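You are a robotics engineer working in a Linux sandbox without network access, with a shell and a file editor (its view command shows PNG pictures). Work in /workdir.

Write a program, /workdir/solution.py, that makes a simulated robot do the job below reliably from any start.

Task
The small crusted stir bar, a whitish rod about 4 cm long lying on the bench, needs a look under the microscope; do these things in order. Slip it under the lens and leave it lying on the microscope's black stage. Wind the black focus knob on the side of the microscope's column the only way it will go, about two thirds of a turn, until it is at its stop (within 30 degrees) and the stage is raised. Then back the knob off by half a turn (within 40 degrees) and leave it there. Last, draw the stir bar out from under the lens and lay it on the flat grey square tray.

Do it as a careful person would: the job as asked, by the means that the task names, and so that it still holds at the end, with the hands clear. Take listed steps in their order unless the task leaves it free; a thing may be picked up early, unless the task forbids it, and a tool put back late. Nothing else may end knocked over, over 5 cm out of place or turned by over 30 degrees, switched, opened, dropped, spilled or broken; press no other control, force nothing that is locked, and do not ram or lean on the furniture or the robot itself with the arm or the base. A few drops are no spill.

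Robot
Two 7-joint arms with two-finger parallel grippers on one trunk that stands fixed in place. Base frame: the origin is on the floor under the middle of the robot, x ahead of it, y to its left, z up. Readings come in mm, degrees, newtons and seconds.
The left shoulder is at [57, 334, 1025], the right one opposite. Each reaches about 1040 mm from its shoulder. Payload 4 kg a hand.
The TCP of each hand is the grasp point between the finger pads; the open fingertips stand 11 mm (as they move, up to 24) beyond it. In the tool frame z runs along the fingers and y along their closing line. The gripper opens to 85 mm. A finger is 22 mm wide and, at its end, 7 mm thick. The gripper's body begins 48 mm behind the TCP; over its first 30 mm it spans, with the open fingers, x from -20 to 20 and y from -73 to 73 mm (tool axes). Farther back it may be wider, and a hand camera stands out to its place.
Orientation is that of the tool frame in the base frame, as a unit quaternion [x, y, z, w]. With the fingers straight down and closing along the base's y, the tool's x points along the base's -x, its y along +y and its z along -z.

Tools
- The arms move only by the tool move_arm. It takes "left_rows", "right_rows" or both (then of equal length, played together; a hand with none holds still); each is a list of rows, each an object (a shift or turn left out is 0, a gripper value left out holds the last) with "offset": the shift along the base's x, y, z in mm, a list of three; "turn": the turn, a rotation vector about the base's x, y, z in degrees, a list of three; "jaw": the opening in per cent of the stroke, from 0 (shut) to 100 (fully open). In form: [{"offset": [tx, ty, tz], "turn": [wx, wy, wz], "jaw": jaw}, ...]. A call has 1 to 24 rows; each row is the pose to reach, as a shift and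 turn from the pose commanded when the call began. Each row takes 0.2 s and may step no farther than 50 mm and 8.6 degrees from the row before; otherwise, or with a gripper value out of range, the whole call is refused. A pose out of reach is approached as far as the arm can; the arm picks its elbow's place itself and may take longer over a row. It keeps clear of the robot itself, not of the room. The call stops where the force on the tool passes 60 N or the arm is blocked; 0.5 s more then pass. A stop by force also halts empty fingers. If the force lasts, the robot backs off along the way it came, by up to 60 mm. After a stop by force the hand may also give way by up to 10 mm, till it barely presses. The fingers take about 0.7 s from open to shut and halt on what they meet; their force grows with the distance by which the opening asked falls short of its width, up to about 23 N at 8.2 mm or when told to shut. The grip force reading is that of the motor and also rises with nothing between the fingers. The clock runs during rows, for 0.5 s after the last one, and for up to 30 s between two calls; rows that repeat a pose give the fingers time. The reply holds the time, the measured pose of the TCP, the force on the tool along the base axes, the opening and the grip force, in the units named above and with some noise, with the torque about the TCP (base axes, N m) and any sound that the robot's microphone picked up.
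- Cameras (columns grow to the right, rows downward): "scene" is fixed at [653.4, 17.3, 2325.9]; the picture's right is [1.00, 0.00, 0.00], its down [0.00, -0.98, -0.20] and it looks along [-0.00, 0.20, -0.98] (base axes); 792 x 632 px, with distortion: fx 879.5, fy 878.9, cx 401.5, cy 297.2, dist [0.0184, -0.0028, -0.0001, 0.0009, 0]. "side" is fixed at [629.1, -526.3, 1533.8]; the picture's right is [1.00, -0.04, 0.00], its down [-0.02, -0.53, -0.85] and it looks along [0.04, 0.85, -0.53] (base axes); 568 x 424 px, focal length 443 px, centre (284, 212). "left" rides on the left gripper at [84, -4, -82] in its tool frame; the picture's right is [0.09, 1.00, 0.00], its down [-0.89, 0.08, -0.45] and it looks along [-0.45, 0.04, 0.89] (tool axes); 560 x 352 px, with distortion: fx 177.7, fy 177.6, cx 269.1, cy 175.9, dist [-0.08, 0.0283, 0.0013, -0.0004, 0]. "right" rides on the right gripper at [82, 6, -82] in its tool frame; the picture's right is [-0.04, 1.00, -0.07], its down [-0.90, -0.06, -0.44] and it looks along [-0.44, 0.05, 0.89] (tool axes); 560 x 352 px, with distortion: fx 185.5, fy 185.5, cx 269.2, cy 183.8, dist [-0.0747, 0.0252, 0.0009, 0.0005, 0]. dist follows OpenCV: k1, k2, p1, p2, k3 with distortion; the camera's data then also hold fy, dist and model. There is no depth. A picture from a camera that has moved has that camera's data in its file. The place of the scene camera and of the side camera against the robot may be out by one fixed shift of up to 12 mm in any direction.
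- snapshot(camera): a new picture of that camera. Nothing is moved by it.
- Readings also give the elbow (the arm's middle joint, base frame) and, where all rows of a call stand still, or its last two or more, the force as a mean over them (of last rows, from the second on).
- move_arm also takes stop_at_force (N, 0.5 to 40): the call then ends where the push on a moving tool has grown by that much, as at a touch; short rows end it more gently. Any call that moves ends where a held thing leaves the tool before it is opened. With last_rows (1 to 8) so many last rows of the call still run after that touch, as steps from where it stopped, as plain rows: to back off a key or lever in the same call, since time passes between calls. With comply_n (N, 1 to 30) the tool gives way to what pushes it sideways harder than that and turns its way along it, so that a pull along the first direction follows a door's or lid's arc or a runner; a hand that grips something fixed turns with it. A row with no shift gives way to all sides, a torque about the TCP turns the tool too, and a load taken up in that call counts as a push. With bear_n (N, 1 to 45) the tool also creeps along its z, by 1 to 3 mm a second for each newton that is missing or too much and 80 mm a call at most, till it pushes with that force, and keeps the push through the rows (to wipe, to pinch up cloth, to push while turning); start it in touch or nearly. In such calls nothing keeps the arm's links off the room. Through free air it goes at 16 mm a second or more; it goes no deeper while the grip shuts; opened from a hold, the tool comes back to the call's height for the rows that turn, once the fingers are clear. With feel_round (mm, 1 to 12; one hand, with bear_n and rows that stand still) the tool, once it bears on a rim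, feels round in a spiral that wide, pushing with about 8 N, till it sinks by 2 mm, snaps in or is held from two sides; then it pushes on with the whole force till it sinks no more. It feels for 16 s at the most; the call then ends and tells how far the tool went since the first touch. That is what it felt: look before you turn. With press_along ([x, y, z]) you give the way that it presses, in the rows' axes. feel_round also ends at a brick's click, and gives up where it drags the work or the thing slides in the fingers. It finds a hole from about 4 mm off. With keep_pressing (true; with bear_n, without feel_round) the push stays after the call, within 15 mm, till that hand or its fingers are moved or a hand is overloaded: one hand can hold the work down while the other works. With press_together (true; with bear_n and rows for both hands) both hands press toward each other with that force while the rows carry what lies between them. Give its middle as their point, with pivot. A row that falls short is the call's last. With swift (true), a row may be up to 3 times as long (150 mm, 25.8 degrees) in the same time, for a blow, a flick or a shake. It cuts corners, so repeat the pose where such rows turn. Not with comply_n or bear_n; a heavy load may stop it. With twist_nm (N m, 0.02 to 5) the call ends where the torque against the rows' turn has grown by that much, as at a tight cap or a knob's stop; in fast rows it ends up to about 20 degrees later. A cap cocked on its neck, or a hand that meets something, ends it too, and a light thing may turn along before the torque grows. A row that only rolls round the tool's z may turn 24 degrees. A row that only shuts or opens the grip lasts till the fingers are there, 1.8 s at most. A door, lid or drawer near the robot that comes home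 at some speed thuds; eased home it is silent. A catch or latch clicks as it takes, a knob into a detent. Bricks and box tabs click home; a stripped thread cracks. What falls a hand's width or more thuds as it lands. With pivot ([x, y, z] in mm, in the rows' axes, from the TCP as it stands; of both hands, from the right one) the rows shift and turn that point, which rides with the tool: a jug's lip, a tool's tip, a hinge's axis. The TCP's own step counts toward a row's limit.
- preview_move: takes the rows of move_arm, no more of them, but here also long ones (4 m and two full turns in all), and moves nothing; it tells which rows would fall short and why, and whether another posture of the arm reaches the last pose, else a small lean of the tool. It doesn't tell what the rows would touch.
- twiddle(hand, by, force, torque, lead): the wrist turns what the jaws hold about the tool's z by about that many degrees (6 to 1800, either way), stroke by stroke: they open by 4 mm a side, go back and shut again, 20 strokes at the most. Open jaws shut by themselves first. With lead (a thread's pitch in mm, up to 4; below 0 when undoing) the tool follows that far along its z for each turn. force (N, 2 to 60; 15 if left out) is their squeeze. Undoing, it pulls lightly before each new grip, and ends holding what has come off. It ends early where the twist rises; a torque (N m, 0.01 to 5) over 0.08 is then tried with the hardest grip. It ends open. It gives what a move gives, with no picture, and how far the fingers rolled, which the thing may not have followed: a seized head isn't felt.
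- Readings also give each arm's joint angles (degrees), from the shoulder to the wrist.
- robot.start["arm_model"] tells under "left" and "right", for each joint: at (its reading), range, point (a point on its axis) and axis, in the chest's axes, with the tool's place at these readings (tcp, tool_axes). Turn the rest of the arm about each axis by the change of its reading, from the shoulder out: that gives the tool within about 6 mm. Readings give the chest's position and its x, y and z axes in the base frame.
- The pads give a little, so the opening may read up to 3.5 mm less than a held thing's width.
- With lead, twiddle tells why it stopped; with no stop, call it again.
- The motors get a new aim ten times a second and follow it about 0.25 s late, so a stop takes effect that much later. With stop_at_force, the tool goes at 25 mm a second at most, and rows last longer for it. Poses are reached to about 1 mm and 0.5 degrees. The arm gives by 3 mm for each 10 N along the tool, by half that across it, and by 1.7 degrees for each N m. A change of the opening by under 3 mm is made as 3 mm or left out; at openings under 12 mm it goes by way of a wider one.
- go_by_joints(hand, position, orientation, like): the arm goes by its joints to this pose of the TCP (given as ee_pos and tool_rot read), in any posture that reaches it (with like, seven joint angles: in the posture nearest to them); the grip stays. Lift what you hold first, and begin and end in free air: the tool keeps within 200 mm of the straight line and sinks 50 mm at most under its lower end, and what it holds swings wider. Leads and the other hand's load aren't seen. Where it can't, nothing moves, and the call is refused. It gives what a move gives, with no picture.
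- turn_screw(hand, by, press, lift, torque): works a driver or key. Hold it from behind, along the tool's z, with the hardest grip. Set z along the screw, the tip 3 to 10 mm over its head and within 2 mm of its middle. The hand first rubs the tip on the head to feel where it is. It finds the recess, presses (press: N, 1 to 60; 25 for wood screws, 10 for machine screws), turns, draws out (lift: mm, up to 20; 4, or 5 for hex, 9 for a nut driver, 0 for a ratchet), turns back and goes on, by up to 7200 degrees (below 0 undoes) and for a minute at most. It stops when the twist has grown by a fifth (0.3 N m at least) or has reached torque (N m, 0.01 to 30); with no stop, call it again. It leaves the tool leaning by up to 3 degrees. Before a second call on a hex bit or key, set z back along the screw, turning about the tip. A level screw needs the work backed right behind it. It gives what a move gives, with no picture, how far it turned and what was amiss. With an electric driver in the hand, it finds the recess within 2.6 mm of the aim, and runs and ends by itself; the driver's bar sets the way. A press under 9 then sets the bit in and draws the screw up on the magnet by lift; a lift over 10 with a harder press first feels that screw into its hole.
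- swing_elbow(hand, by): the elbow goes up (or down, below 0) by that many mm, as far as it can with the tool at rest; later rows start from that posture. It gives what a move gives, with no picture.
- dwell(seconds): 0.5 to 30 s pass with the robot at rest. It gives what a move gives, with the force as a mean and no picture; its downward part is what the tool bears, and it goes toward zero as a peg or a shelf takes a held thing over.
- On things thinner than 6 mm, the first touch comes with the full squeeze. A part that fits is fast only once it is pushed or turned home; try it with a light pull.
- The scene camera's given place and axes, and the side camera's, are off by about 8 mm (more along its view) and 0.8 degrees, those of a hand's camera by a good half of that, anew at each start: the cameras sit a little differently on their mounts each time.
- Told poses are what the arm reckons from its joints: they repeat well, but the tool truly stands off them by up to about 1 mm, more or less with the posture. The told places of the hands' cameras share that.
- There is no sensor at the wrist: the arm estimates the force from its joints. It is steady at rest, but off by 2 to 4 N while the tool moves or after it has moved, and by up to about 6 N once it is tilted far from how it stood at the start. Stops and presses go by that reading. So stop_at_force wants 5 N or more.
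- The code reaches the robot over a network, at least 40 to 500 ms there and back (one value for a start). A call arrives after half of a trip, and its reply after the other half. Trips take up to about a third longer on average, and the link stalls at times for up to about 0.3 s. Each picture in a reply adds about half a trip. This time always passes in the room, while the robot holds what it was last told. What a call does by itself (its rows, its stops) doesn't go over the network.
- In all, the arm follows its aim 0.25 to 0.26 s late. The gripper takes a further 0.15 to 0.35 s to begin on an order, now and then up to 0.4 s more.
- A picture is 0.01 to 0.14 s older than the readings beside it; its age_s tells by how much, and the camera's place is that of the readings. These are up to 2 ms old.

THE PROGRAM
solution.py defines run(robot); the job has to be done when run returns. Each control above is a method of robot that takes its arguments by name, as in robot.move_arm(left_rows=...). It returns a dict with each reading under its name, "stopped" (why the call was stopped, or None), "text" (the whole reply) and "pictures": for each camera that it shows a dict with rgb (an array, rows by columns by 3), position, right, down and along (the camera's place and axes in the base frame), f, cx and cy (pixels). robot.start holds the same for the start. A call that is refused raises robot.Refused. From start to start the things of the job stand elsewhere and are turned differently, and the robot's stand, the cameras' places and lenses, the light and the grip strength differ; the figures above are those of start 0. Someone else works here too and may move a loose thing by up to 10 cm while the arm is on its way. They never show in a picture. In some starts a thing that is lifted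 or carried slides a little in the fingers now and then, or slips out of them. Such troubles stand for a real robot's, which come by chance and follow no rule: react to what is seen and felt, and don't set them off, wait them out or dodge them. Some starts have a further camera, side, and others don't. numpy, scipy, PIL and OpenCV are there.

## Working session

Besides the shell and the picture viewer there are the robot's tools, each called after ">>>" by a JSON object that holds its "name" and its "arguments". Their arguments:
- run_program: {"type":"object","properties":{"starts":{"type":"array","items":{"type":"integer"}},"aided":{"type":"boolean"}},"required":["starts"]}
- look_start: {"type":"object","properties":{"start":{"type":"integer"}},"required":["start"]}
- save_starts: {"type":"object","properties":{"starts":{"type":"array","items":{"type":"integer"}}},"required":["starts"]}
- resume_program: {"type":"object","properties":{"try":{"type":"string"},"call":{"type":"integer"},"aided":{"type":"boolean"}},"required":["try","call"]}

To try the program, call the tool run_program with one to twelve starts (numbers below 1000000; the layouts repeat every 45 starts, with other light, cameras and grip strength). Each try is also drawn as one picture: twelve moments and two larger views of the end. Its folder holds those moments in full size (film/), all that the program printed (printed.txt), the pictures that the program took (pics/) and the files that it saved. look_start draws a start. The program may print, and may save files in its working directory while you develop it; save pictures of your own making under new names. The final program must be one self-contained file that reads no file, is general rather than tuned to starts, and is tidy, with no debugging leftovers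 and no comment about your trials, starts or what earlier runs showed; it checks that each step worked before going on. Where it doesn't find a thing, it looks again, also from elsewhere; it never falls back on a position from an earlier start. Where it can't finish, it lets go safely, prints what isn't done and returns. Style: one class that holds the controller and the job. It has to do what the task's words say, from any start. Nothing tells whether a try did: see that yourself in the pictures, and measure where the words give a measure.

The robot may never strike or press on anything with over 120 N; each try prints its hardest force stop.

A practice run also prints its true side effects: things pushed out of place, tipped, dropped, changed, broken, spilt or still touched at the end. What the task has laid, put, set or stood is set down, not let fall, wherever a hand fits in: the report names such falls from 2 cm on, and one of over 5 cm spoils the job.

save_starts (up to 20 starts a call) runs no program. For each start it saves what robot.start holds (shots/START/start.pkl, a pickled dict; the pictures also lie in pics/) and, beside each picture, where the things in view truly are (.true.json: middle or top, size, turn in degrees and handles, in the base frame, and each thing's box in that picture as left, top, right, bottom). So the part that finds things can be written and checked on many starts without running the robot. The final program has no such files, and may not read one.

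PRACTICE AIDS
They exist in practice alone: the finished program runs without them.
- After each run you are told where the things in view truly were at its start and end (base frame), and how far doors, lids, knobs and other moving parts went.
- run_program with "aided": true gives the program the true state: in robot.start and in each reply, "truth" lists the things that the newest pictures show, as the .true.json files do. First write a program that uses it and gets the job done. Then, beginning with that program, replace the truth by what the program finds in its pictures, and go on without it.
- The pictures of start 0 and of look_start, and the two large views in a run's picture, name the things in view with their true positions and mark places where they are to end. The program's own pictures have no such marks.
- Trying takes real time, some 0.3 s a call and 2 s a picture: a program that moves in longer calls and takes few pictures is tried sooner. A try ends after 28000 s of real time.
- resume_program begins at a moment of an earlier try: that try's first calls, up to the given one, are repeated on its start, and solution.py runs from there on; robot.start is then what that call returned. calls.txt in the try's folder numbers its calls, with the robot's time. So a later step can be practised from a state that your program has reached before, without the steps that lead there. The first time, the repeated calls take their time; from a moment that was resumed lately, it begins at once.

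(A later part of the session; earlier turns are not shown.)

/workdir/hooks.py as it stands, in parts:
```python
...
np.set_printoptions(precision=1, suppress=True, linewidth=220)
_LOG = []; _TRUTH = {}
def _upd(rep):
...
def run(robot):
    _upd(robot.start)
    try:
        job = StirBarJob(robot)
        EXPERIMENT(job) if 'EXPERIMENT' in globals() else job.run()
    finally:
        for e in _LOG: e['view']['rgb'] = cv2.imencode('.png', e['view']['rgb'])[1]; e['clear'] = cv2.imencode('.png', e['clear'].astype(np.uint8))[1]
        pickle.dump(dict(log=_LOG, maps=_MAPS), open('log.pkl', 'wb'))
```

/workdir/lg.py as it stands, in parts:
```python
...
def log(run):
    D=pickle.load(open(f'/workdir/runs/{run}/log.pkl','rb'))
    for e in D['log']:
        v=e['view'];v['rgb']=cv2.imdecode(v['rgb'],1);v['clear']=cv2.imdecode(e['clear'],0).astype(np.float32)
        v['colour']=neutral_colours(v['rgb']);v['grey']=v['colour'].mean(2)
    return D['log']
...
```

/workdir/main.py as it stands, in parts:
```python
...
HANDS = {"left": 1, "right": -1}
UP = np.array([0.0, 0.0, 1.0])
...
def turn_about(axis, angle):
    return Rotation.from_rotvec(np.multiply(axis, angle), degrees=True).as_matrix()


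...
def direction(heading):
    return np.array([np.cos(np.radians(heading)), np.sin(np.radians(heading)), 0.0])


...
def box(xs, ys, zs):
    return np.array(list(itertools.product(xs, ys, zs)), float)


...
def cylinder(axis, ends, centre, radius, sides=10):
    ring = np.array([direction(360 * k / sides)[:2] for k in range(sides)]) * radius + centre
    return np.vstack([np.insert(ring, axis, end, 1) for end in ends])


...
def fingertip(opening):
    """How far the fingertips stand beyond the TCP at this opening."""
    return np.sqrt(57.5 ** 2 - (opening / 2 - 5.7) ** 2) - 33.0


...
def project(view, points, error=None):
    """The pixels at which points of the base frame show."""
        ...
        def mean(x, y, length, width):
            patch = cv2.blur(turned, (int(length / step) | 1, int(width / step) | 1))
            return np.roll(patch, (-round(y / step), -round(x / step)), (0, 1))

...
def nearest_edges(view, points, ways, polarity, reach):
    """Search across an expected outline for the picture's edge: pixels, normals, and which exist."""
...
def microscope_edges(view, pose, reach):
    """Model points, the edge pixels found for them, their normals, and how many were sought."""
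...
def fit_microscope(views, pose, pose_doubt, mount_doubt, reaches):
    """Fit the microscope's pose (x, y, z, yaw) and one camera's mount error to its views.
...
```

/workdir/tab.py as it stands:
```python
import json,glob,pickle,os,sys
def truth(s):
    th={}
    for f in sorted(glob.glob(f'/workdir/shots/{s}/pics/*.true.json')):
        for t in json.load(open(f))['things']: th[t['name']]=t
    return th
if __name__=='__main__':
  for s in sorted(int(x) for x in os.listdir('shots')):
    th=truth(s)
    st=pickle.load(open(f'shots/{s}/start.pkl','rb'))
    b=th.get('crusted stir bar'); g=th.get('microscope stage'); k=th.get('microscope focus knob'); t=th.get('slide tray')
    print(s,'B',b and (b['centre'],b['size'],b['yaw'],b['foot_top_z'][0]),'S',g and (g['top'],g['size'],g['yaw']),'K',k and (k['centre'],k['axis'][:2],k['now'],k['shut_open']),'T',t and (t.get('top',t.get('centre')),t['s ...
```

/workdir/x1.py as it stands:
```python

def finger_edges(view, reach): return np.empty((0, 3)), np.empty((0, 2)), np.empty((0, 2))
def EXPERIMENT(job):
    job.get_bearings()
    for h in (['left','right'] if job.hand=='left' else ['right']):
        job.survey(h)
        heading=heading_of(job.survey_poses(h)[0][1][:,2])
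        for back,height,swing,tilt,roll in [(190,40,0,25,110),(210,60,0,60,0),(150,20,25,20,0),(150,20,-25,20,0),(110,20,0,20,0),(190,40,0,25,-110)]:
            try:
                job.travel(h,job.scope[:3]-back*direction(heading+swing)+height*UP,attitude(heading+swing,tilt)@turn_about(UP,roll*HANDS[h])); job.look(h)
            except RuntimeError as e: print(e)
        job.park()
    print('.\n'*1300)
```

>>> {"name": "run_program", "arguments": {"starts": [1,6,12,25], "aided": true}}

```text
start 1: the program ran to its end; ended at 243 s after 103 calls; force stops 0; side effects: none; picture: runs/007_start1/film.png
truly, at the start (base frame, mm): crusted stir bar middle [670.0, 247.0, 858.0], turned -102.0 degrees; microscope stage top [864.0, 5.0, 984.0], turned -108.0 degrees; microscope focus knob middle [946.0, -78.0, 1004.0], turned to -0.0 degrees (shut 0.0, open 240.0); slide tray top [534.0, 22.0, 858.0], turned 1.0 degrees; purple lens cloth middle [557.0, -241.0, 857.0], its own corners [[511.0, -315.0, 859.0], [626.0, -285.0, 857.0], [601.0, -169.0, 858.0], [487.0, -200.0, 857.0]], 100% lying open; slide tray middle [534.0, 22.0, 857.0], turned 1.0 degrees; colony counter power switch middle [641.0, 518.0, 905.0], turned to -10.0 degrees (shut -10.0, open 10.0); colony counter zero key middle [631.0, 682.0, 904.0], slid to -0.0 (shut 0.0, open 2.0); electroporation cuvette middle [658.0, -447.0, 878.0], turned -67.0 degrees
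truly, at the end (base frame, mm): crusted stir bar middle [670.0, 247.0, 858.0], turned -102.0 degrees; microscope stage top [864.0, 5.0, 984.0], turned -108.0 degrees; microscope focus knob middle [946.0, -78.0, 1004.0], turned to -0.0 degrees (shut 0.0, open 240.0); slide tray top [534.0, 22.0, 858.0], turned 1.0 degrees
truly, parts that move: microscope focus knob turns from 0 (shut) to 240 (open) degrees: -0 at the start, -0 to -0 on the way, -0 at the end; colony counter power switch turns from -10 (shut) to 10 (open) degrees: -10 at the start, -10 to -10 on the way, -10 at the end; colony counter zero key slides from 0 (shut) to 2 (open) mm: -0 at the start, -0 to -0 on the way, -0 at the end; electroporator voltage dial turns from 0 (shut) to 240 (open) degrees: 0 at the start, 0 to 0 on the way, 0 at the end; electroporator pulse key slides from 0 (shut) to 2 (open) mm: -0 at the start, -0 to -0 on the way, -0 at the end; colony counter magnifier turns from 0 (shut) to 100 (open) degrees: 0 at the start, 0 to 0 on the way, 0 at the end; colony counter pressure pad slides from 0 (shut) to 2 (open) mm: -0 at the start, -0 to -0 on the way, -0 at the end; microscope capture key slides from 0 (shut) to 2 (open) mm: -0 at the start, -0 to -0 on the way, -0 at the end

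.
.
.
.
.
.
.
.
.
.
.
.
.
.
.
.
.
.
.
.
.
.
.
.
.
.
.
.
.
.
.
.
.
.
.
.
.
.
.
.
.
.
.
.
.
.
.
.
.
.
.
.
.
.
.
.
.
.
.
.
.
.
.
.
.
.
.
.
.
.
.
.
.
.
.
.
.
.
.
.
.
.
.
.
.
.
.
.
.
.
.
.
.
.
.
.
.
.
.
.
.
.
.
.
.
.
.
.
.
.
.
.
.
.
.
.
.
.
.
.
.
.
.
.
.
.
.
.
.
.
.
.
.
.
.
.
.
.
.
.
.
.
.
.
.
.
.
.
.
.
.
.
.
.
.
.
.
.
.
.
.
.
.
.
.
.
.
.
.
.
.
.
.
.
.
.
.
.
.
.
.
.
.
.
.
.
.
.
.
.
.
.
.
.
.
.
.
.
.
.
.
.
.
.
.
.
.
.
.
.
.
.
.
.
.
.
.
.
.
.
.
.
.
.
.
.
.
.
.
.
.
.
.
.
.
.
.
.
.
.
.
.
.
.
.
.
.
.
.
.
.
.
.
.
.
.
.
.
.
.
.
.
.
.
.
.
.
.
.
.
.
.
.
.
.
.
.
.
.
.
.
.
.
.
.
.
.
.
.
.
.
.
.
.
.
.
.
.
.
.
.
.
.
.
.
.
.
.
.
.
.
.
.
.
.
.
.
.
.
.
.
.
.
.
.
.
.
.
.
.
.
.
.
.
.
.
.
.
.
.
.
.
.
.
.
.
.
.
.
.
.
.
.
.
.
.
.
.
.
.
.
.
.
.
.
.
.
.
.
.
.
.
.
.
.
.
.
.
.
.
.
.
.
.
.
.
.
.
.
.
.
.
.
.
.
.
.
.
.
.
.
.
.
.
.
.
.
.
.
.
.
.
.
.
.
.
.
.
.
.
.
.
.
.
.
.
.
.
.
.
.
.
.
.
.
.
.
.
.
.
.
.
.
.
.
.
.
.
.
.
.
.
.
.
.
.
.
.
.
.
.
.
.
.
.
.
.
.
.
.
.
.
.
.
.
.
.
.
.
.
.
.
.
.
.
.
.
.
.
.
.
.
.
.
.
.
.
.
.
.
.
.
.
.
.
.
.
.
.
.
.
.
.
.
.
.
.
.
.
.
.
.
.
.
.
.
.
.
.
.
.
.
.
.
.
.
.
.
.
.
.
.
.
.
.
.
.
.
.
.
.
.
.
.
.
.
.
.
.
.
.
.
.
.
.
.
.
.
.
.
.
.
.
.
.
.
.
.
.
.
.
.
.
.
.
.
.
.
.
.
.
.
.
.
.
.
.
.
.
.
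.
.
.
.
.
.
.
.
.
.
.
.
.
.
.
.
.
.
.
.
.
.
.
.
.
.
.
.
.
.
.
.
.
.
.
.
.
.
.
.
.
.
.
.
.
.
.
.
.
.
.
.
.
.
.
.
.
.
.
.
.
.
.
.
.
.
.
.
.
.
.
.
.
.
.
.
.
.
.
.
.
.
.
.
.
.
.
.
.
.
.
.
.
.
.
.
.
.
.
.
.
.
.
.
.
.
.
.
.
.
.
.
.
.
.
.
.
.
.
.
.
.
.
.
.
.
.
.
.
.
.
.
.
.
.
.
.
.
.
.
.
.
.
.
.
.
.
.
.
.
.
.
.
.
.
.
.
.
.
.
.
.
.
.
.
.
.
.
.
.
.
.
.
.
.
.
.
.
.
.
.
.
.
.
.
.
.
.
.
.
.
.
.
.
.
.
.
.
.
.
.
.
.
.
.
.
.
.
.
.
.
.
.
.
.
.
.
.
.
.
.
.
.
.
.
.
.
.
.
.
.
.
.
.
.
.
.
.
.
.
.
.
.
.
.
.
.
.
.
.
.
.
.
.
.
.
.
.
.
.
.
.
.
.
.
.
.
.
.
.
.
.
.
.
.
.
.
.
.
.
.
.
.
.
.
.
.
.
.
.
.
.
.
.
.
.
.
.
.
.
.
.
.
.
.
.
.
.
.
.
.
.
.
.
.
.
.
.
.
.
.
.
.
.
.
.
.
.
.
.
.
.
.
.
.
.
.
.
.
.
.
.
.
.
.
.
.
.
.
.
.
.
.
.
.
.
.
.
.
.
.
.
.
.
.
.
.
.
.
.
.
.
.
.
.
.
.
.
.
.
.
.
.
.
.
.
.
.
.
.
.
.
.
.
.
.
.
.
.
.
.
.
.
.
.
.
.
.
.
.
.
.
.
.
.
.
.
.
.
.
.
.
.
.
.
.
.
.
.
.
.
.
.
.
.
.
.
.
.
.
.
.
.
.
.
.
.
.
.
.
.
.
.
.
.
.
.
.
.
.
.
.
.
.
.
.
.
.
.
.
.
.
.
.
.
.
.
.
.
.
.
.
.
.
.
.
.
.
.
.
.
.
.
.
.
.
.
.
.
.
.
.
.
.
.
.
.
.
.
.
.
.
.
.
.
.
.
.
.
.
.
.
.
.
.
.
.
.
.
.
.
.
.
.
.
.
.
.
.
.
.
.
.
.
.
.
.
.
.
.
.
.
.
.
.
.
.
.
.
.
.
.
.
.
.
.
.
.
.
.
.
.
.
.
.
.
.
.
.
.
.
.
.
.
.
.
.
.
.
.
.
.
.
.
.
.
.
.
.
.
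.
.
.
.
.
.
.
.
.
.
.
.
.
.
.
.
.
.
.
.
.
.
.
.
.
.
.
.
.
.
.
.
.
.
.
.
.
.
.
.
.
.
.
.
.
.
.
.
.

start 6: the program ran to its end; ended at 147 s after 68 calls; force stops 0; side effects: none; picture: runs/007_start6/film.png
truly, at the start (base frame, mm): crusted stir bar middle [624.0, -223.0, 847.0], turned 126.0 degrees; microscope stage top [710.0, -624.0, 973.0], turned -158.0 degrees; microscope focus knob middle [701.0, -739.0, 993.0], turned to -0.0 degrees (shut 0.0, open 240.0); slide tray top [448.0, -453.0, 847.0], turned -32.0 degrees; slide tray middle [448.0, -453.0, 846.0], turned -32.0 degrees; purple lens cloth middle [324.0, -550.0, 846.0], its own corners [[238.0, -564.0, 848.0], [335.0, -631.0, 846.0], [407.0, -537.0, 847.0], [310.0, -470.0, 846.0]], 100% lying open; microscope power switch middle [603.0, -553.0, 879.0], turned to -10.0 degrees (shut -10.0, open 10.0); microscope stage carriage middle [715.0, -637.0, 962.0], slid to -0.0 (shut 0.0, open 4.0); microscope middle [714.0, -633.0, 1073.0], turned -158.0 degrees; microscope capture key middle [733.0, -501.0, 878.0], slid to -0.0 (shut 0.0, open 2.0); electroporation cuvette middle [235.0, -700.0, 867.0], turned -144.0 degrees; agar plate middle [682.0, -165.0, 850.0], turned -172.0 degrees
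truly, at the end (base frame, mm): crusted stir bar middle [624.0, -223.0, 847.0], turned 126.0 degrees; microscope stage top [710.0, -624.0, 973.0], turned -158.0 degrees; microscope focus knob middle [701.0, -739.0, 993.0], turned to -0.0 degrees (shut 0.0, open 240.0); slide tray top [448.0, -453.0, 847.0], turned -32.0 degrees; electroporation cuvette middle [235.0, -700.0, 867.0], turned -144.0 degrees; electroporator voltage dial middle [165.0, -866.0, 902.0], turned to 0.0 degrees (shut 0.0, open 240.0); purple lens cloth middle [324.0, -550.0, 846.0], its own corners [[238.0, -564.0, 848.0], [335.0, -631.0, 846.0], [407.0, -537.0, 847.0], [310.0, -470.0, 846.0]], 100% lying open; electroporator pulse key middle [115.0, -922.0, 888.0], slid to -0.0 (shut 0.0, open 2.0); electroporator lid middle [227.0, -1015.0, 947.0], turned to -0.0 degrees (shut 0.0, open 92.0); slide tray middle [448.0, -453.0, 846.0], turned -32.0 degrees; electroporator power switch middle [72.0, -963.0, 889.0], turned to -10.0 degrees (shut -10.0, open 10.0); electroporator middle [188.0, -974.0, 880.0], turned -136.0 degrees
truly, parts that move: microscope focus knob turns from 0 (shut) to 240 (open) degrees: -0 at the start, -0 to -0 on the way, -0 at the end; microscope power switch turns from -10 (shut) to 10 (open) degrees: -10 at the start, -10 to -10 on the way, -10 at the end; microscope stage carriage slides from 0 (shut) to 4 (open) mm: -0 at the start, -0 to -0 on the way, -0 at the end; microscope capture key slides from 0 (shut) to 2 (open) mm: -0 at the start, -0 to -0 on the way, -0 at the end; electroporator voltage dial turns from 0 (shut) to 240 (open) degrees: 0 at the start, 0 to 0 on the way, 0 at the end; electroporator pulse key slides from 0 (shut) to 2 (open) mm: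 -0 at the start, -0 to -0 on the way, -0 at the end; electroporator lid turns from 0 (shut) to 92 (open) degrees: -0 at the start, -0 to -0 on the way, -0 at the end; electroporator power switch turns from -10 (shut) to 10 (open) degrees: -10 at the start, -10 to -10 on the way, -10 at the end

.
.
.
.
.
.
.
.
.
.
.
.
.
.
.
.
.
.
.
.
.
.
.
.
.
.
.
.
.
.
.
.
.
.
.
.
.
.
.
.
.
.
.
.
.
.
.
.
.
.
.
.
.
.
.
.
.
.
.
.
.
.
.
.
.
.
.
.
.
.
.
.
.
.
.
.
.
.
.
.
.
.
.
.
.
.
.
.
.
.
.
.
.
.
.
.
.
.
.
.
.
.
.
.
.
.
.
.
.
.
.
.
.
.
.
.
.
.
.
.
.
.
.
.
.
.
.
.
.
.
.
.
.
.
.
.
.
.
.
.
.
.
.
.
.
.
.
.
.
.
.
.
.
.
.
.
.
.
.
.
.
.
.
.
.
.
.
.
.
.
.
.
.
.
.
.
.
.
.
.
.
.
.
.
.
.
.
.
.
.
.
.
.
.
.
.
.
.
.
.
.
.
.
.
.
.
.
.
.
.
.
.
.
.
.
.
.
.
.
.
.
.
.
.
.
.
.
.
.
.
.
.
.
.
.
.
.
.
.
.
.
.
.
.
.
.
.
.
.
.
.
.
.
.
.
.
.
.
.
.
.
.
.
.
.
.
.
.
.
.
.
.
.
.
.
.
.
.
.
.
.
.
.
.
.
.
.
.
.
.
.
.
.
.
.
.
.
.
.
.
.
.
.
.
.
.
.
.
.
.
.
.
.
.
.
.
.
.
.
.
.
.
.
.
.
.
.
.
.
.
.
.
.
.
.
.
.
.
.
.
.
.
.
.
.
.
.
.
.
.
.
.
.
.
.
.
.
.
.
.
.
.
.
.
.
.
.
.
.
.
.
.
.
.
.
.
.
.
.
.
.
.
.
.
.
.
.
.
.
.
.
.
.
.
.
.
.
.
.
.
.
.
.
.
.
.
.
.
.
.
.
.
.
.
.
.
.
.
.
.
.
.
.
.
.
.
.
.
.
.
.
.
.
.
.
.
.
.
.
.
.
.
.
.
.
.
.
.
.
.
.
.
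.
.
.
.
.
.
.
.
.
.
.
.
.
.
.
.
.
.
.
.
.
.
.
.
.
.
.
.
.
.
.
.
.
.
.
.
.
.
.
.
.
.
.
.
.
.
.
.
.
.
.
.
.
.
.
.
.
.
.
.
.
.
.
.
.
.
.
.
.
.
.
.
.
.
.
.
.
.
.
.
.
.
.
.
.
.
.
.
.
.
.
.
.
.
.
.
.
.
.
.
.
.
.
.
.
.
.
.
.
.
.
.
.
.
.
.
.
.
.
.
.
.
.
.
.
.
.
.
.
.
.
.
.
.
.
.
.
.
.
.
.
.
.
.
.
.
.
.
.
.
.
.
.
.
.
.
.
.
.
.
.
.
.
.
.
.
.
.
.
.
.
.
.
.
.
.
.
.
.
.
.
.
.
.
.
.
.
.
.
.
.
.
.
.
.
.
.
.
.
.
.
.
.
.
.
.
.
.
.
.
.
.
.
.
.
.
.
.
.
.
.
.
.
.
.
.
.
.
.
.
.
.
.
.
.
.
.
.
.
.
.
.
.
.
.
.
.
.
.
.
.
.
.
.
.
.
.
.
.
.
.
.
.
.
.
.
.
.
.
.
.
.
.
.
.
.
.
.
.
.
.
.
.
.
.
.
.
.
.
.
.
.
.
.
.
.
.
.
.
.
.
.
.
.
.
.
.
.
.
.
.
.
.
.
.
.
.
.
.
.
.
.
.
.
.
.
.
.
.
.
.
.
.
.
.
.
.
.
.
.
.
.
.
.
.
.
.
.
.
.
.
.
.
.
.
.
.
.
.
.
.
.
.
.
.
.
.
.
.
.
.
.
.
.
.
.
.
.
.
.
.
.
.
.
.
.
.
.
.
.
.
.
.
.
.
.
.
.
.
.
.
.
.
.
.
.
.
.
.
.
.
.
.
.
.
.
.
.
.
.
.
.
.
.
.
.
.
.
.
.
.
.
.
.
.
.
.
.
.
.
.
.
.
.
.
.
.
.
.
.
.
.
.
.
.
.
.
.
.
.
.
.
.
.
.
.
.
.
.
.
.
.
.
.
.
.
.
.
.
.
.
.
.
.
.
.
.
.
.
.
.
.
.
.
.
.
.
.
.
.
.
.
.
.
.
.
.
.
.
.
.
.
.
.
.
.
.
.
.
.
.
.
.
.
.
.
.
.
.
.
.
.
.
.
.
.
.
.
.
.
.
.
.
.
.
.
.
.
.
.
.
.
.
.
.
.
.
.
.
.
.
.
.
.
.
.
.
.
.
.
.
.
.
.
.
.
.
.
.
.
.
.
.
.
.
.
.
.
.
.
.
.
.
.
.
.
.
.
.
.
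.
.
.
.
.
.
.
.
.
.
.
.
.
.
.
.
.
.
.
.
.
.
.
.
.
.
.
.
.
.
.
.
.
.
.
.
.
.
.
.
.
.
.
.
.
.
.
.
.
.
.
.
.
.
.
.
.
.
.
.
.
.
.
.
.
.
.
.
.
.
.
.
.
.
.
.
.
.
.
.
.
.
.
.
.
.
.
.
.
.
.
.
.
.
.
.
.
.
.
.
.
.
.
.
.
.
.
.
.
.
.
.
.
.
.
.
.
.
.
.
.
.
.
.
.
.
.
.
.
.
.
.
.
.
.
.
.
.
.
.
.
.
.
.
.
.
.
.
.
.
.
.
.
.
.
.
.
.
.
.
.
.
.
.
.
.
.
.
.
.
.
.
.
.
.
.
.
.
.
.
.
.
.
.
.
.
.
.
.
.
.
.
.
.
.
.
.

start 12: the program ran to its end; ended at 202 s after 100 calls; force stops 0; side effects: none; picture: runs/007_start12/film.png
truly, at the start (base frame, mm): crusted stir bar middle [725.0, 324.0, 846.0], turned 57.0 degrees; microscope stage top [959.0, 40.0, 972.0], turned -117.0 degrees; microscope focus knob middle [1028.0, -53.0, 992.0], turned to -0.0 degrees (shut 0.0, open 240.0); slide tray top [600.0, 49.0, 846.0], turned 12.0 degrees
truly, at the end (base frame, mm): crusted stir bar middle [725.0, 324.0, 846.0], turned 57.0 degrees; microscope stage top [959.0, 40.0, 972.0], turned -117.0 degrees; microscope focus knob middle [1028.0, -53.0, 992.0], turned to -0.0 degrees (shut 0.0, open 240.0); slide tray top [600.0, 49.0, 846.0], turned 12.0 degrees
truly, parts that move: microscope focus knob turns from 0 (shut) to 240 (open) degrees: -0 at the start, -0 to -0 on the way, -0 at the end; electroporator voltage dial turns from 0 (shut) to 240 (open) degrees: 0 at the start, 0 to 0 on the way, 0 at the end; colony counter power switch turns from -10 (shut) to 10 (open) degrees: -10 at the start, -10 to -10 on the way, -10 at the end; colony counter zero key slides from 0 (shut) to 2 (open) mm: -0 at the start, -0 to -0 on the way, -0 at the end; colony counter magnifier turns from 0 (shut) to 100 (open) degrees: 0 at the start, 0 to 0 on the way, 0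 at the end; microscope power switch turns from -10 (shut) to 10 (open) degrees: -10 at the start, -10 to -10 on the way, -10 at the end; microscope capture key slides from 0 (shut) to 2 (open) mm: -0 at the start, -0 to -0 on the way, -0 at the end; microscope stage carriage slides from 0 (shut) to 4 (open) mm: -0 at the start, -0 to -0 on the way, -0 at the end

.
.
.
.
.
.
.
.
.
.
.
.
.
.
.
.
.
.
.
.
.
.
.
.
.
.
.
.
.
.
.
.
.
.
.
.
.
.
.
.
.
.
.
.
.
.
.
.
.
.
.
.
.
.
.
.
.
.
.
.
.
.
.
.
.
.
.
.
.
.
.
.
.
.
.
.
.
.
.
.
.
.
.
.
.
.
.
.
.
.
.
.
.
.
.
.
.
.
.
.
.
.
.
.
.
.
.
.
.
.
.
.
.
.
.
.
.
.
.
.
.
.
.
.
.
.
.
.
.
.
.
.
.
.
.
.
.
.
.
.
.
.
.
.
.
.
.
.
.
.
.
.
.
.
.
.
.
.
.
.
.
.
.
.
.
.
.
.
.
.
.
.
.
.
.
.
.
.
.
.
.
.
.
.
.
.
.
.
.
.
.
.
.
.
.
.
.
.
.
.
.
.
.
.
.
.
.
.
.
.
.
.
.
.
.
.
.
.
.
.
.
.
.
.
.
.
.
.
.
.
.
.
.
.
.
.
.
.
.
.
.
.
.
.
.
.
.
.
.
.
.
.
.
.
.
.
.
.
.
.
.
.
.
.
.
.
.
.
.
.
.
.
.
.
.
.
.
.
.
.
.
.
.
.
.
.
.
.
.
.
.
.
.
.
.
.
.
.
.
.
.
.
.
.
.
.
.
.
.
.
.
.
.
.
.
.
.
.
.
.
.
.
.
.
.
.
.
.
.
.
.
.
.
.
.
.
.
.
.
.
.
.
.
.
.
.
.
.
.
.
.
.
.
.
.
.
.
.
.
.
.
.
.
.
.
.
.
.
.
.
.
.
.
.
.
.
.
.
.
.
.
.
.
.
.
.
.
.
.
.
.
.
.
.
.
.
.
.
.
.
.
.
.
.
.
.
.
.
.
.
.
.
.
.
.
.
.
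.
.
.
.
.
.
.
.
.
.
.
.
.
.
.
.
.
.
.
.
.
.
.
.
.
.
.
.
.
.
.
.
.
.
.
.
.
.
.
.
.
.
.
.
.
.
.
.
.
.
.
.
.
.
.
.
.
.
.
.
.
.
.
.
.
.
.
.
.
.
.
.
.
.
.
.
.
.
.
.
.
.
.
.
.
.
.
.
.
.
.
.
.
.
.
.
.
.
.
.
.
.
.
.
.
.
.
.
.
.
.
.
.
.
.
.
.
.
.
.
.
.
.
.
.
.
.
.
.
.
.
.
.
.
.
.
.
.
.
.
.
.
.
.
.
.
.
.
.
.
.
.
.
.
.
.
.
.
.
.
.
.
.
.
.
.
.
.
.
.
.
.
.
.
.
.
.
.
.
.
.
.
.
.
.
.
.
.
.
.
.
.
.
.
.
.
.
.
.
.
.
.
.
.
.
.
.
.
.
.
.
.
.
.
.
.
.
.
.
.
.
.
.
.
.
.
.
.
.
.
.
.
.
.
.
.
.
.
.
.
.
.
.
.
.
.
.
.
.
.
.
.
.
.
.
.
.
.
.
.
.
.
.
.
.
.
.
.
.
.
.
.
.
.
.
.
.
.
.
.
.
.
.
.
.
.
.
.
.
.
.
.
.
.
.
.
.
.
.
.
.
.
.
.
.
.
.
.
.
.
.
.
.
.
.
.
.
.
.
.
.
.
.
.
.
.
.
.
.
.
.
.
.
.
.
.
.
.
.
.
.
.
.
.
.
.
.
.
.
.
.
.
.
.
.
.
.
.
.
.
.
.
.
.
.
.
.
.
.
.
.
.
.
.
.
.
.
.
.
.
.
.
.
.
.
.
.
.
.
.
.
.
.
.
.
.
.
.
.
.
.
.
.
.
.
.
.
.
.
.
.
.
.
.
.
.
.
.
.
.
.
.
.
.
.
.
.
.
.
.
.
.
.
.
.
.
.
.
.
.
.
.
.
.
.
.
.
.
.
.
.
.
.
.
.
.
.
.
.
.
.
.
.
.
.
.
.
.
.
.
.
.
.
.
.
.
.
.
.
.
.
.
.
.
.
.
.
.
.
.
.
.
.
.
.
.
.
.
.
.
.
.
.
.
.
.
.
.
.
.
.
.
.
.
.
.
.
.
.
.
.
.
.
.
.
.
.
.
.
.
.
.
.
.
.
.
.
.
.
.
.
.
.
.
.
.
.
.
.
.
.
.
.
.
.
.
.
.
.
.
.
.
.
.
.
.
.
.
.
.
.
.
.
.
.
.
.
.
.
.
.
.
.
.
.
.
.
.
.
.
.
.
.
.
.
.
.
.
.
.
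.
.
.
.
.
.
.
.
.
.
.
.
.
.
.
.
.
.
.
.
.
.
.
.
.
.
.
.
.
.
.
.
.
.
.
.
.
.
.
.
.
.
.
.
.
.
.
.
.
.
.
.
.
.
.
.
.
.
.
.
.
.
.
.
.
.
.
.
.
.
.
.
.
.
.
.
.
.
.
.
.
.
.
.
.
.
.
.
.
.
.
.
.
.
.
.
.
.
.
.
.
.
.
.
.
.
.
.
.
.
.
.
.
.
.
.
.
.
.
.
.
.
.
.
.
.
.
.
.
.
.
.
.
.
.
.
.
.
.
.
.
.
.
.
.
.
.
.
.
.
.
.
.
.
.
.
.
.
.
.
.
.
.
.
.
.
.
.
.
.
.
.
.
.
.
.
.
.
.
.
.
.
.
.
.
.
.
.
.
.
.
.
.
.
.
.
.
.
.
.
.
.
.
.
.
.
.
.
.
.
.
.
.
.
.
.
.
.
.
.
.
.
.
.
.
.
.
.
.
.
.
.

start 25: the program ran to its end; ended at 207 s after 105 calls; force stops 0; side effects: none; picture: runs/007_start25/film.png
truly, at the start (base frame, mm): crusted stir bar middle [587.0, 580.0, 851.0], turned 128.0 degrees; microscope stage top [851.0, 158.0, 977.0], turned -105.0 degrees; microscope focus knob middle [937.0, 80.0, 997.0], turned to -0.0 degrees (shut 0.0, open 240.0); slide tray top [524.0, 189.0, 851.0], turned -3.0 degrees; slide tray middle [524.0, 189.0, 850.0], turned -3.0 degrees; purple lens cloth middle [556.0, -102.0, 850.0], its own corners [[515.0, -178.0, 853.0], [627.0, -142.0, 850.0], [597.0, -28.0, 852.0], [484.0, -64.0, 850.0]], 100% lying open; agar plate middle [445.0, 527.0, 855.0], turned -56.0 degrees
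truly, at the end (base frame, mm): crusted stir bar middle [587.0, 580.0, 851.0], turned 128.0 degrees; microscope stage top [851.0, 158.0, 977.0], turned -105.0 degrees; microscope focus knob middle [937.0, 80.0, 997.0], turned to -0.0 degrees (shut 0.0, open 240.0); slide tray top [524.0, 189.0, 851.0], turned -3.0 degrees; agar plate middle [445.0, 527.0, 855.0], turned -56.0 degrees
truly, parts that move: microscope focus knob turns from 0 (shut) to 240 (open) degrees: -0 at the start, -0 to -0 on the way, -0 at the end; colony counter power switch turns from -10 (shut) to 10 (open) degrees: -10 at the start, -10 to -10 on the way, -10 at the end; electroporator voltage dial turns from 0 (shut) to 240 (open) degrees: 0 at the start, 0 to 0 on the way, 0 at the end; electroporator pulse key slides from 0 (shut) to 2 (open) mm: -0 at the start, -0 to -0 on the way, -0 at the end; electroporator power switch turns from -10 (shut) to 10 (open) degrees: -10 at the start, -10 to -10 on the way, -10 at the end; colony counter magnifier turns from 0 (shut) to 100 (open) degrees: 0 at the start, 0 to 0 on the way, 0 at the end; colony counter zero key slides from 0 (shut) to 2 (open) mm: -0 at the start, -0 to -0 on the way, -0 at the end; colony counter pressure pad slides from 0 (shut) to 2 (open) mm: -0 at the start, -0 to -0 on the way, -0 at the end

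.
.
.
.
.
.
.
.
.
.
.
.
.
.
.
.
.
.
.
.
.
.
.
.
.
.
.
.
.
.
.
.
.
.
.
.
.
.
.
.
.
.
.
.
.
.
.
.
.
.
.
.
.
.
.
.
.
.
.
.
.
.
.
.
.
.
.
.
.
.
.
.
.
.
.
.
.
.
.
.
.
.
.
.
.
.
.
.
.
.
.
.
.
.
.
.
.
.
.
.
.
.
.
.
.
.
.
.
.
.
.
.
.
.
.
.
.
.
.
.
.
.
.
.
.
.
.
.
.
.
.
.
.
.
.
.
.
.
.
.
.
.
.
.
.
.
.
.
.
.
.
.
.
.
.
.
.
.
.
.
.
.
.
.
.
.
.
.
.
.
.
.
.
.
.
.
.
.
.
.
.
.
.
.
.
.
.
.
.
.
.
.
.
.
.
.
.
.
.
.
.
.
.
.
.
.
.
.
.
.
.
.
.
.
.
.
.
.
.
.
.
.
.
.
.
.
.
.
.
.
.
.
.
.
.
.
.
.
.
.
.
.
.
.
.
.
.
.
.
.
.
.
.
.
.
.
.
.
.
.
.
.
.
.
.
.
.
.
.
.
.
.
.
.
.
.
.
.
.
.
.
.
.
.
.
.
.
.
.
.
.
.
.
.
.
.
.
.
.
.
.
.
.
.
.
.
.
.
.
.
.
.
.
.
.
.
.
.
.
.
.
.
.
.
.
.
.
.
.
.
.
.
.
.
.
.
.
.
.
.
.
.
.
.
.
.
.
.
.
.
.
.
.
.
.
.
.
.
.
.
.
.
.
.
.
.
.
.
.
.
.
.
.
.
.
.
.
.
.
.
.
.
.
.
.
.
.
.
.
.
.
.
.
.
.
.
.
.
.
.
.
.
.
.
.
.
.
.
.
.
.
.
.
.
.
.
.
.
.
.
.
.
.
.
.
.
.
.
.
.
.
.
.
.
.
.
.
.
.
.
.
.
.
.
.
.
.
.
.
.
.
.
.
.
.
.
.
.
.
.
.
.
.
.
.
.
.
.
.
.
.
.
.
.
.
.
.
.
.
.
.
.
.
.
.
.
.
.
.
.
.
.
.
.
.
.
.
.
.
.
.
.
.
.
.
.
.
.
.
.
.
.
.
.
.
.
.
.
.
.
.
.
.
.
.
.
.
.
.
.
.
.
.
.
.
.
.
.
.
.
.
.
.
.
.
.
.
.
.
.
.
.
.
.
.
.
.
.
.
.
.
.
.
.
.
.
.
.
.
.
.
.
.
.
.
.
.
.
.
.
.
.
.
.
.
.
.
.
.
.
.
.
.
.
.
.
.
.
.
.
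.
.
.
.
.
.
.
.
.
.
.
.
.
.
.
.
.
.
.
.
.
.
.
.
.
.
.
.
.
.
.
.
.
.
.
.
.
.
.
.
.
.
.
.
.
.
.
.
.
.
.
.
.
.
.
.
.
.
.
.
.
.
.
.
.
.
.
.
.
.
.
.
.
.
.
.
.
.
.
.
.
.
.
.
.
.
.
.
.
.
.
.
.
.
.
.
.
.
.
.
.
.
.
.
.
.
.
.
.
.
.
.
.
.
.
.
.
.
.
.
.
.
.
.
.
.
.
.
.
.
.
.
.
.
.
.
.
.
.
.
.
.
.
.
.
.
.
.
.
.
.
.
.
.
.
.
.
.
.
.
.
.
.
.
.
.
.
.
.
.
.
.
.
.
.
.
.
.
.
.
.
.
.
.
.
.
.
.
.
.
.
.
.
.
.
.
.
.
.
.
.
.
.
.
.
.
.
.
.
.
.
.
.
.
.
.
.
.
.
.
.
.
.
.
.
.
.
.
.
.
.
.
.
.
.
.
.
.
.
.
.
.
.
.
.
.
.
.
.
.
.
.
.
.
.
.
.
.
.
.
.
.
.
.
.
.
.
.
.
.
.
.
.
.
.
.
.
.
.
.
.
.
.
.
.
.
.
.
.
.
.
.
.
.
.
.
.
.
.
.
.
.
.
.
.
.
.
.
.
.
.
.
.
.
.
.
.
.
.
.
.
.
.
.
.
.
.
.
.
.
.
.
.
.
.
.
.
.
.
.
.
.
.
.
.
.
.
.
.
.
.
.
.
.
.
.
.
.
.
.
.
.
.
.
.
.
.
.
.
.
.
.
.
.
.
.
.
.
.
.
.
.
.
.
.
.
.
.
.
.
.
.
.
.
.
.
.
.
.
.
.
.
.
.
.
.
.
.
.
.
.
.
.
.
.
.
.
.
.
.
.
.
.
.
.
.
.
.
.
.
.
.
.
.
.
.
.
.
.
.
.
.
.
.
.
.
.
.
.
.
.
.
.
.
.
.
.
.
.
.
.
.
.
.
.
.
.
.
.
.
.
.
.
.
.
.
.
.
.
.
.
.
.
.
.
.
.
.
.
.
.
.
.
.
.
.
.
.
.
.
.
.
.
.
.
.
.
.
.
.
.
.
.
.
.
.
.
.
.
.
.
.
.
.
.
.
.
.
.
.
.
.
.
.
.
.
.
.
.
.
.
.
.
.
.
.
.
.
.
.
.
.
.
.
.
.
.
.
.
.
.
.
.
.
.
.
.
.
.
.
.
.
.
.
.
.
.
.
.
.
.
.
.
.
.
.
.
.
.
.
.
.
.
.
.
.
.
.
.
.
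.
.
.
.
.
.
.
.
.
.
.
.
.
.
.
.
.
.
.
.
.
.
.
.
.
.
.
.
.
.
.
.
.
.
.
.
.
.
.
.
.
.
.
.
.
.
.
.
.
```

```bash
cd /workdir && python3 - <<'EOF'
s=open('hooks.py').read()
s=s.replace("print(","_say(")
s=s.replace("_LOG = []; _TRUTH = {}","""_LOG = []; _TRUTH = {}; _LINES = []; _print = print
def _say(*a): _LINES.append(' '.join(map(str, a)))
def print(*a):
    _say('##', *a)
    if a[0] != 'Done:' or 'tray' in a[1] and 'lay' in a[1]: _print(*a)""")
s=s.replace("        pickle.dump(dict(log","        open('trace.txt', 'w').write('\\n'.join(_LINES) + '\\n')\n        pickle.dump(dict(log")
open('hooks.py','w').write(s)
EOF
cat > cal.py <<'EOF'
from lg import *
import main
from tab import truth
from scipy.sparse import lil_matrix
G=[]
for run in ('007_start1','007_start6','007_start12','007_start25','006_start0','006_start4','006_start16'):
    L=log(run);t=truth(int(run.split('start')[1]))['microscope stage'];T=np.append(t['top'],t['yaw'])
    for h in HANDS:
        V=[e['view'] for e in L if e['cam']==h][-10:]
        if len(V)<4: continue
        m=np.zeros(6)
        for v in V: v['mount']=m;v['op']=v['opening'];v['opening']=0
        p,q=fit_microscope(V,T,20,4,(10,7,4,2,2));print(run,h,len(V),p-T,m,'%.2f'%q)
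        G.append(dict(V=V,p=p,m=m,T=T,name=run+h))
names='px pl ph dx dl dh pY pZ slope sx sf sb sz l0 l1 lr k0 k1 ky kz kr fy fz ft fb fr'.split()
x0=np.array([88.4,-20.3,39.8,40.3,-12.7,12,-104,-94.9,28.4,69.1,-57.8,72.1,-11.1,-74.5,-57.5,23.3,51.7,59.5,103.1,20,22.9, 0.5,-0.5,11,-11,37.5])
def outl(x):
    d=dict(zip(names,x));c,s,_=direction(d['slope'])
    pan=lambda xs,u:box(xs,u,(0,))@np.array([[1,0,0],[0,c,s],[0,-s,c]])+[0,d['pY'],d['pZ']]
    return {'panel':(pan((-d['px'],d['px']),(d['pl'],d['ph'])),1),'display':(pan((-d['dx'],d['dx']),(d['dl'],d['dh'])),-1),
     'stage':(box((-d['sx'],d['sx']),(d['sf'],d['sb']),(d['sz'],0)),1),'lamp':(cylinder(2,(d['l0'],d['l1']),(0,0),d['lr'],24),1),'knob':(cylinder(0,(d['k0'],d['k1']),(d['ky'],d['kz']),d['kr'],32),1)}
def fing(x,op):
    d=dict(zip(names,x));y=op/2+d['fy'];z=fingertip(op)+d['fz'];P=[];W=[]
    for s in(-1,1):
        P+=[(a,s*y,z) for a in np.linspace(-7,7,6)];W+=[(s,0,0)]*6
        P+=[(d['fb'],s*y,z-b) for b in np.linspace(5,30,6)];W+=[(0,0,s)]*6
        P+=[(d['ft'],s*y,z-b) for b in np.linspace(5,33,10)];W+=[(0,0,-s)]*10
        P+=[(d['ft'],s*(y+b),z-d['fr']) for b in (2.5,3.5,4.5)];W+=[(0,1,0)]*3
    return np.array(P),np.array(W,float)
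x=x0.copy();INTR=int(__import__('sys').argv[1])
for g in G: g['s']=np.concatenate([g['p'],g['m'],np.zeros(3)])
for it,reach in enumerate((5,3,2)):
    O=outl(x)
    for g in G:
        g['E']=[];g['m'][:]=g['s'][4:10]
        for v in g['V']:
            E={}
            for n in O:
                main.OUTLINES={n:O[n]};P,px,N,_=microscope_edges(v,g['s'][:4],2)
                C=O[n][0];A=np.c_[P,np.ones(len(P))]@np.linalg.pinv(np.c_[C,np.ones(len(C))],1e-9);E[n]=(A,px,N)
            P,W=fing(x,v['op']);tcp,ax=v['tool'];px,N,ok=nearest_edges(v,P@ax.T+tcp,W@ax.T,int(__import__('sys').argv[2]),reach);g['E'].append((E,ok,px[ok],N[ok]))
    def rg(g,x,s,O,split=False):
        out=[];fo=[];M=turn_about(UP,s[3]);F=fing(x,g['V'][0]['op'])[0]
        for v,(E,ok,fp,fn) in zip(g['V'],g['E']):
            w=dict(v,f=v['f']+s[10],fy=v['fy']+s[10],cx=v['cx']+s[11],cy=v['cy']+s[12]);tcp,ax=v['tool']
            P=np.vstack([E[n][0]@O[n][0] for n in O])@M.T+s[:3]
            r=((project(w,np.vstack([P,F[ok]@ax.T+tcp]),s[4:10])-np.vstack([E[n][1] for n in O]+[fp]))*np.vstack([E[n][2] for n in O]+[fn])).sum(1)
            out.append(r);f=np.full(len(ok),np.nan);f[ok]=r[len(P):];fo.append(f)
        r=np.concatenate(out)
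        if split: return r,np.array(fo)
        return np.concatenate([np.sign(r)*.3*np.sqrt(np.log1p((r/.3)**2))*(1 if it else 1),(s[:4]-g['T'])/[1,1,1,.4],s[4:10]/[8,8,8,1,1,1],s[10:]/(2 if INTR else .001)])
    for k in range(6):
        O=outl(x);Os=[outl(x+1e-3*e) for e in np.eye(len(x))];n=len(x);H=np.zeros((n+13*len(G),)*2);b=np.zeros(len(H));H[:n,:n]=np.eye(n)*.3;b[:n]=.3*(x-x0)
        for i,g in enumerate(G):
            r=rg(g,x,g['s'],O);J=np.array([(rg(g,x+1e-3*e,g['s'],o)-r)/1e-3 for e,o in zip(np.eye(n),Os)]+[(rg(g,x,g['s']+1e-4*e,O)-r)/1e-4 for e in np.eye(13)]).T
            ix=np.r_[:n,n+13*i:n+13*i+13];H[np.ix_(ix,ix)]+=J.T@J;b[ix]+=J.T@r
        d=-np.linalg.solve(H,b);x+=d[:n]
        for i,g in enumerate(G): g['s']+=d[n+13*i:n+13*i+13]
print({k:round(float(v),1) for k,v in zip(names,x)})
for g in G:
    r,f=rg(g,x,g['s'],outl(x),1);print(g['name'],g['s'][:4]-g['T'],g['s'][4:],'%.2f'%np.median(abs(r)),'f',np.array([np.nanmedian(c) for c in np.split(f,np.cumsum([6,6,10,3,6,6,10]),1)]).round(1),'%.2f'%np.isfinite(f).mean())
pickle.dump({g['name']:g['s'] for g in G},open('my/cal.pkl','wb'))
EOF
time python3 cal.py 1 1 2>&1 | cut -c1-220
```

```text
007_start1 left 10 [ 0.59  0.45 -0.53 -0.02] [-3.53  4.26  3.27 -0.14 -0.46 -0.11] 0.91
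007_start1 right 9 [ 0.07 -1.46 -1.11 -0.22] [ 2.13 -3.58  2.02  0.16  0.22 -0.03] 0.91
007_start6 right 10 [ 0.28 -0.04  1.15  0.42] [-0.74  0.87 -1.44 -0.42  0.1  -0.72] 0.89
007_start12 left 10 [ 1.01  1.63 -1.47  0.41] [-1.41 -3.71 -2.91  0.5  -0.4  -0.09] 0.91
007_start12 right 9 [ 0.28  0.08 -1.71  0.19] [-2.75  1.54 -7.24 -0.41 -0.06  0.49] 0.89
007_start25 left 10 [ 0.46 -0.2  -0.37 -0.31] [ 0.47 -1.88 -5.82  0.08 -0.12  0.43] 0.90
007_start25 right 9 [ 0.11  0.11 -0.24 -0.38] [ 2.34  0.98 -7.58 -0.66  0.22  0.52] 0.91
006_start0 left 4 [ 0.14  1.04 -1.03 -0.38] [-1.52  1.92  3.9  -0.57  0.08 -0.38] 0.92
006_start0 right 4 [ 0.45 -0.33 -0.15 -0.61] [ 2.49 -2.06 -3.19  0.23 -0.02  0.51] 0.87
006_start4 left 4 [-0.13 -0.05 -0.9  -0.33] [ 1.78 -0.15 -7.72  0.13 -0.17 -0.06] 0.93
006_start4 right 4 [-1.12  1.29  0.17 -0.22] [ 1.05  2.33  1.02 -0.27 -0.41  0.16] 0.90
006_start16 left 4 [-0.3  -0.14 -1.45  0.13] [ 0.62  0.46  6.01  0.14 -0.61  0.36] 0.93
006_start16 right 4 [ 0.38 -0.72 -1.9  -0.26] [ 1.17 -2.    2.68  0.26  0.06  0.03] 0.89
{'px': 88.5, 'pl': -20.0, 'ph': 40.1, 'dx': 40.2, 'dl': -12.7, 'dh': 11.8, 'pY': -103.6, 'pZ': -95.0, 'slope': 28.6, 'sx': 69.4, 'sf': -58.9, 'sb': 72.4, 'sz': -10.5, 'l0': -74.4, 'l1': -57.0, 'lr': 23.2, 'k0': 51.5, 'k1
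007_start1left [ 0.27  0.55 -0.48 -0.07] [-3.35  4.83  4.17  0.05 -0.41 -0.07 -0.63  0.32 -0.23] 0.15 f [-0.2 -0.2 -0.2 -0.1  0.1  0.4  0.3 -0. ] 0.95
007_start1right [ 0.17 -1.35 -1.23 -0.21] [ 1.95 -3.32  3.23  0.46  0.48 -0.03 -0.52  0.69 -0.59] 0.23 f [ 0.2  0.1  0.1  0.   0.2  0.2  0.1 -0.2] 0.94
007_start6right [0.1  0.18 1.14 0.44] [-0.41  1.73  0.26 -0.29  0.05 -0.74 -1.02  0.06  0.15] 0.17 f [ 0.2 -0.  -0.1  0.1 -0.2 -0.1 -0.1 -0.1] 0.93
007_start12left [ 0.61  1.7  -1.48  0.45] [-1.53 -2.81 -2.31  0.67 -0.36 -0.16 -0.49  0.    0.01] 0.19 f [-0.  -0.1 -0.1  0.1 -0.2 -0.2 -0.1  0. ] 0.90
007_start12right [ 0.49  0.18 -1.97  0.33] [-2.37  2.11 -6.55 -0.37 -0.17  0.27 -0.11 -0.36  0.46] 0.28 f [ 0.   0.2  0.1  0.4 -0.4 -0.2 -0.1  0.1] 0.86
007_start25left [ 0.02 -0.14 -0.3  -0.29] [ 0.22 -0.87 -4.45  0.24  0.01  0.38 -0.99  0.17  0.08] 0.16 f [-0.   0.1 -0.  -0.1 -0.  -0.1 -0.2  0.1] 0.96
007_start25right [-0.31  0.22 -0.24 -0.34] [ 2.14  1.77 -6.25 -0.54  0.23  0.41 -0.95 -0.14  0.06] 0.16 f [-0.2 -0.   0.   0.  -0.2 -0.  -0.1  0.2] 0.96
006_start0left [-0.23  0.95 -0.88 -0.25] [-1.86  1.25  5.   -0.58  0.13 -0.51 -0.79 -0.25 -0.31] 0.16 f [-0.2 -0.  -0.1  0.2  0.2  0.3  0.4  0.2] 0.94
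006_start0right [ 0.54 -0.27 -0.16 -0.44] [ 2.53 -2.95 -1.72  0.27  0.04  0.28 -0.87 -0.12 -0.41] 0.14 f [ 0.2  0.1  0.4 -0.2 -0.2 -0.3 -0.1  0.1] 0.85
006_start4left [-0.52  0.03 -0.75 -0.23] [ 1.67 -0.9  -6.56  0.02 -0.04 -0.13 -1.04  0.28 -0.1 ] 0.16 f [ 0.   0.3  0.3 -0.1 -0.  -0.1 -0.  -0. ] 0.98
006_start4right [-0.97  1.23  0.02 -0.1 ] [ 1.58  2.12  1.21 -0.13 -0.34 -0.04  0.12  0.29 -0.4 ] 0.12 f [-0.2 -0.1 -0.  -0.  -0.1 -0.3 -0.1  0.4] 0.87
006_start16left [-0.32 -0.17 -1.2   0.1 ] [ 0.95  0.05  6.99  0.14 -0.56  0.41 -0.59  0.38  0.04] 0.12 f [ 0.1  0.   0.  -0.   0.1  0.2  0.2 -0.1] 0.99
006_start16right [ 0.41 -0.91 -1.81 -0.04] [ 2.66 -2.42  3.95  0.16  0.31 -0.22 -1.02  1.27  0.17] 0.19 f [-0.1  0.1  0.3 -0.8  0.  -0.1  0.2  0.1] 0.92
real	0m22.512s
user	0m40.611s
sys	0m0.426s
```

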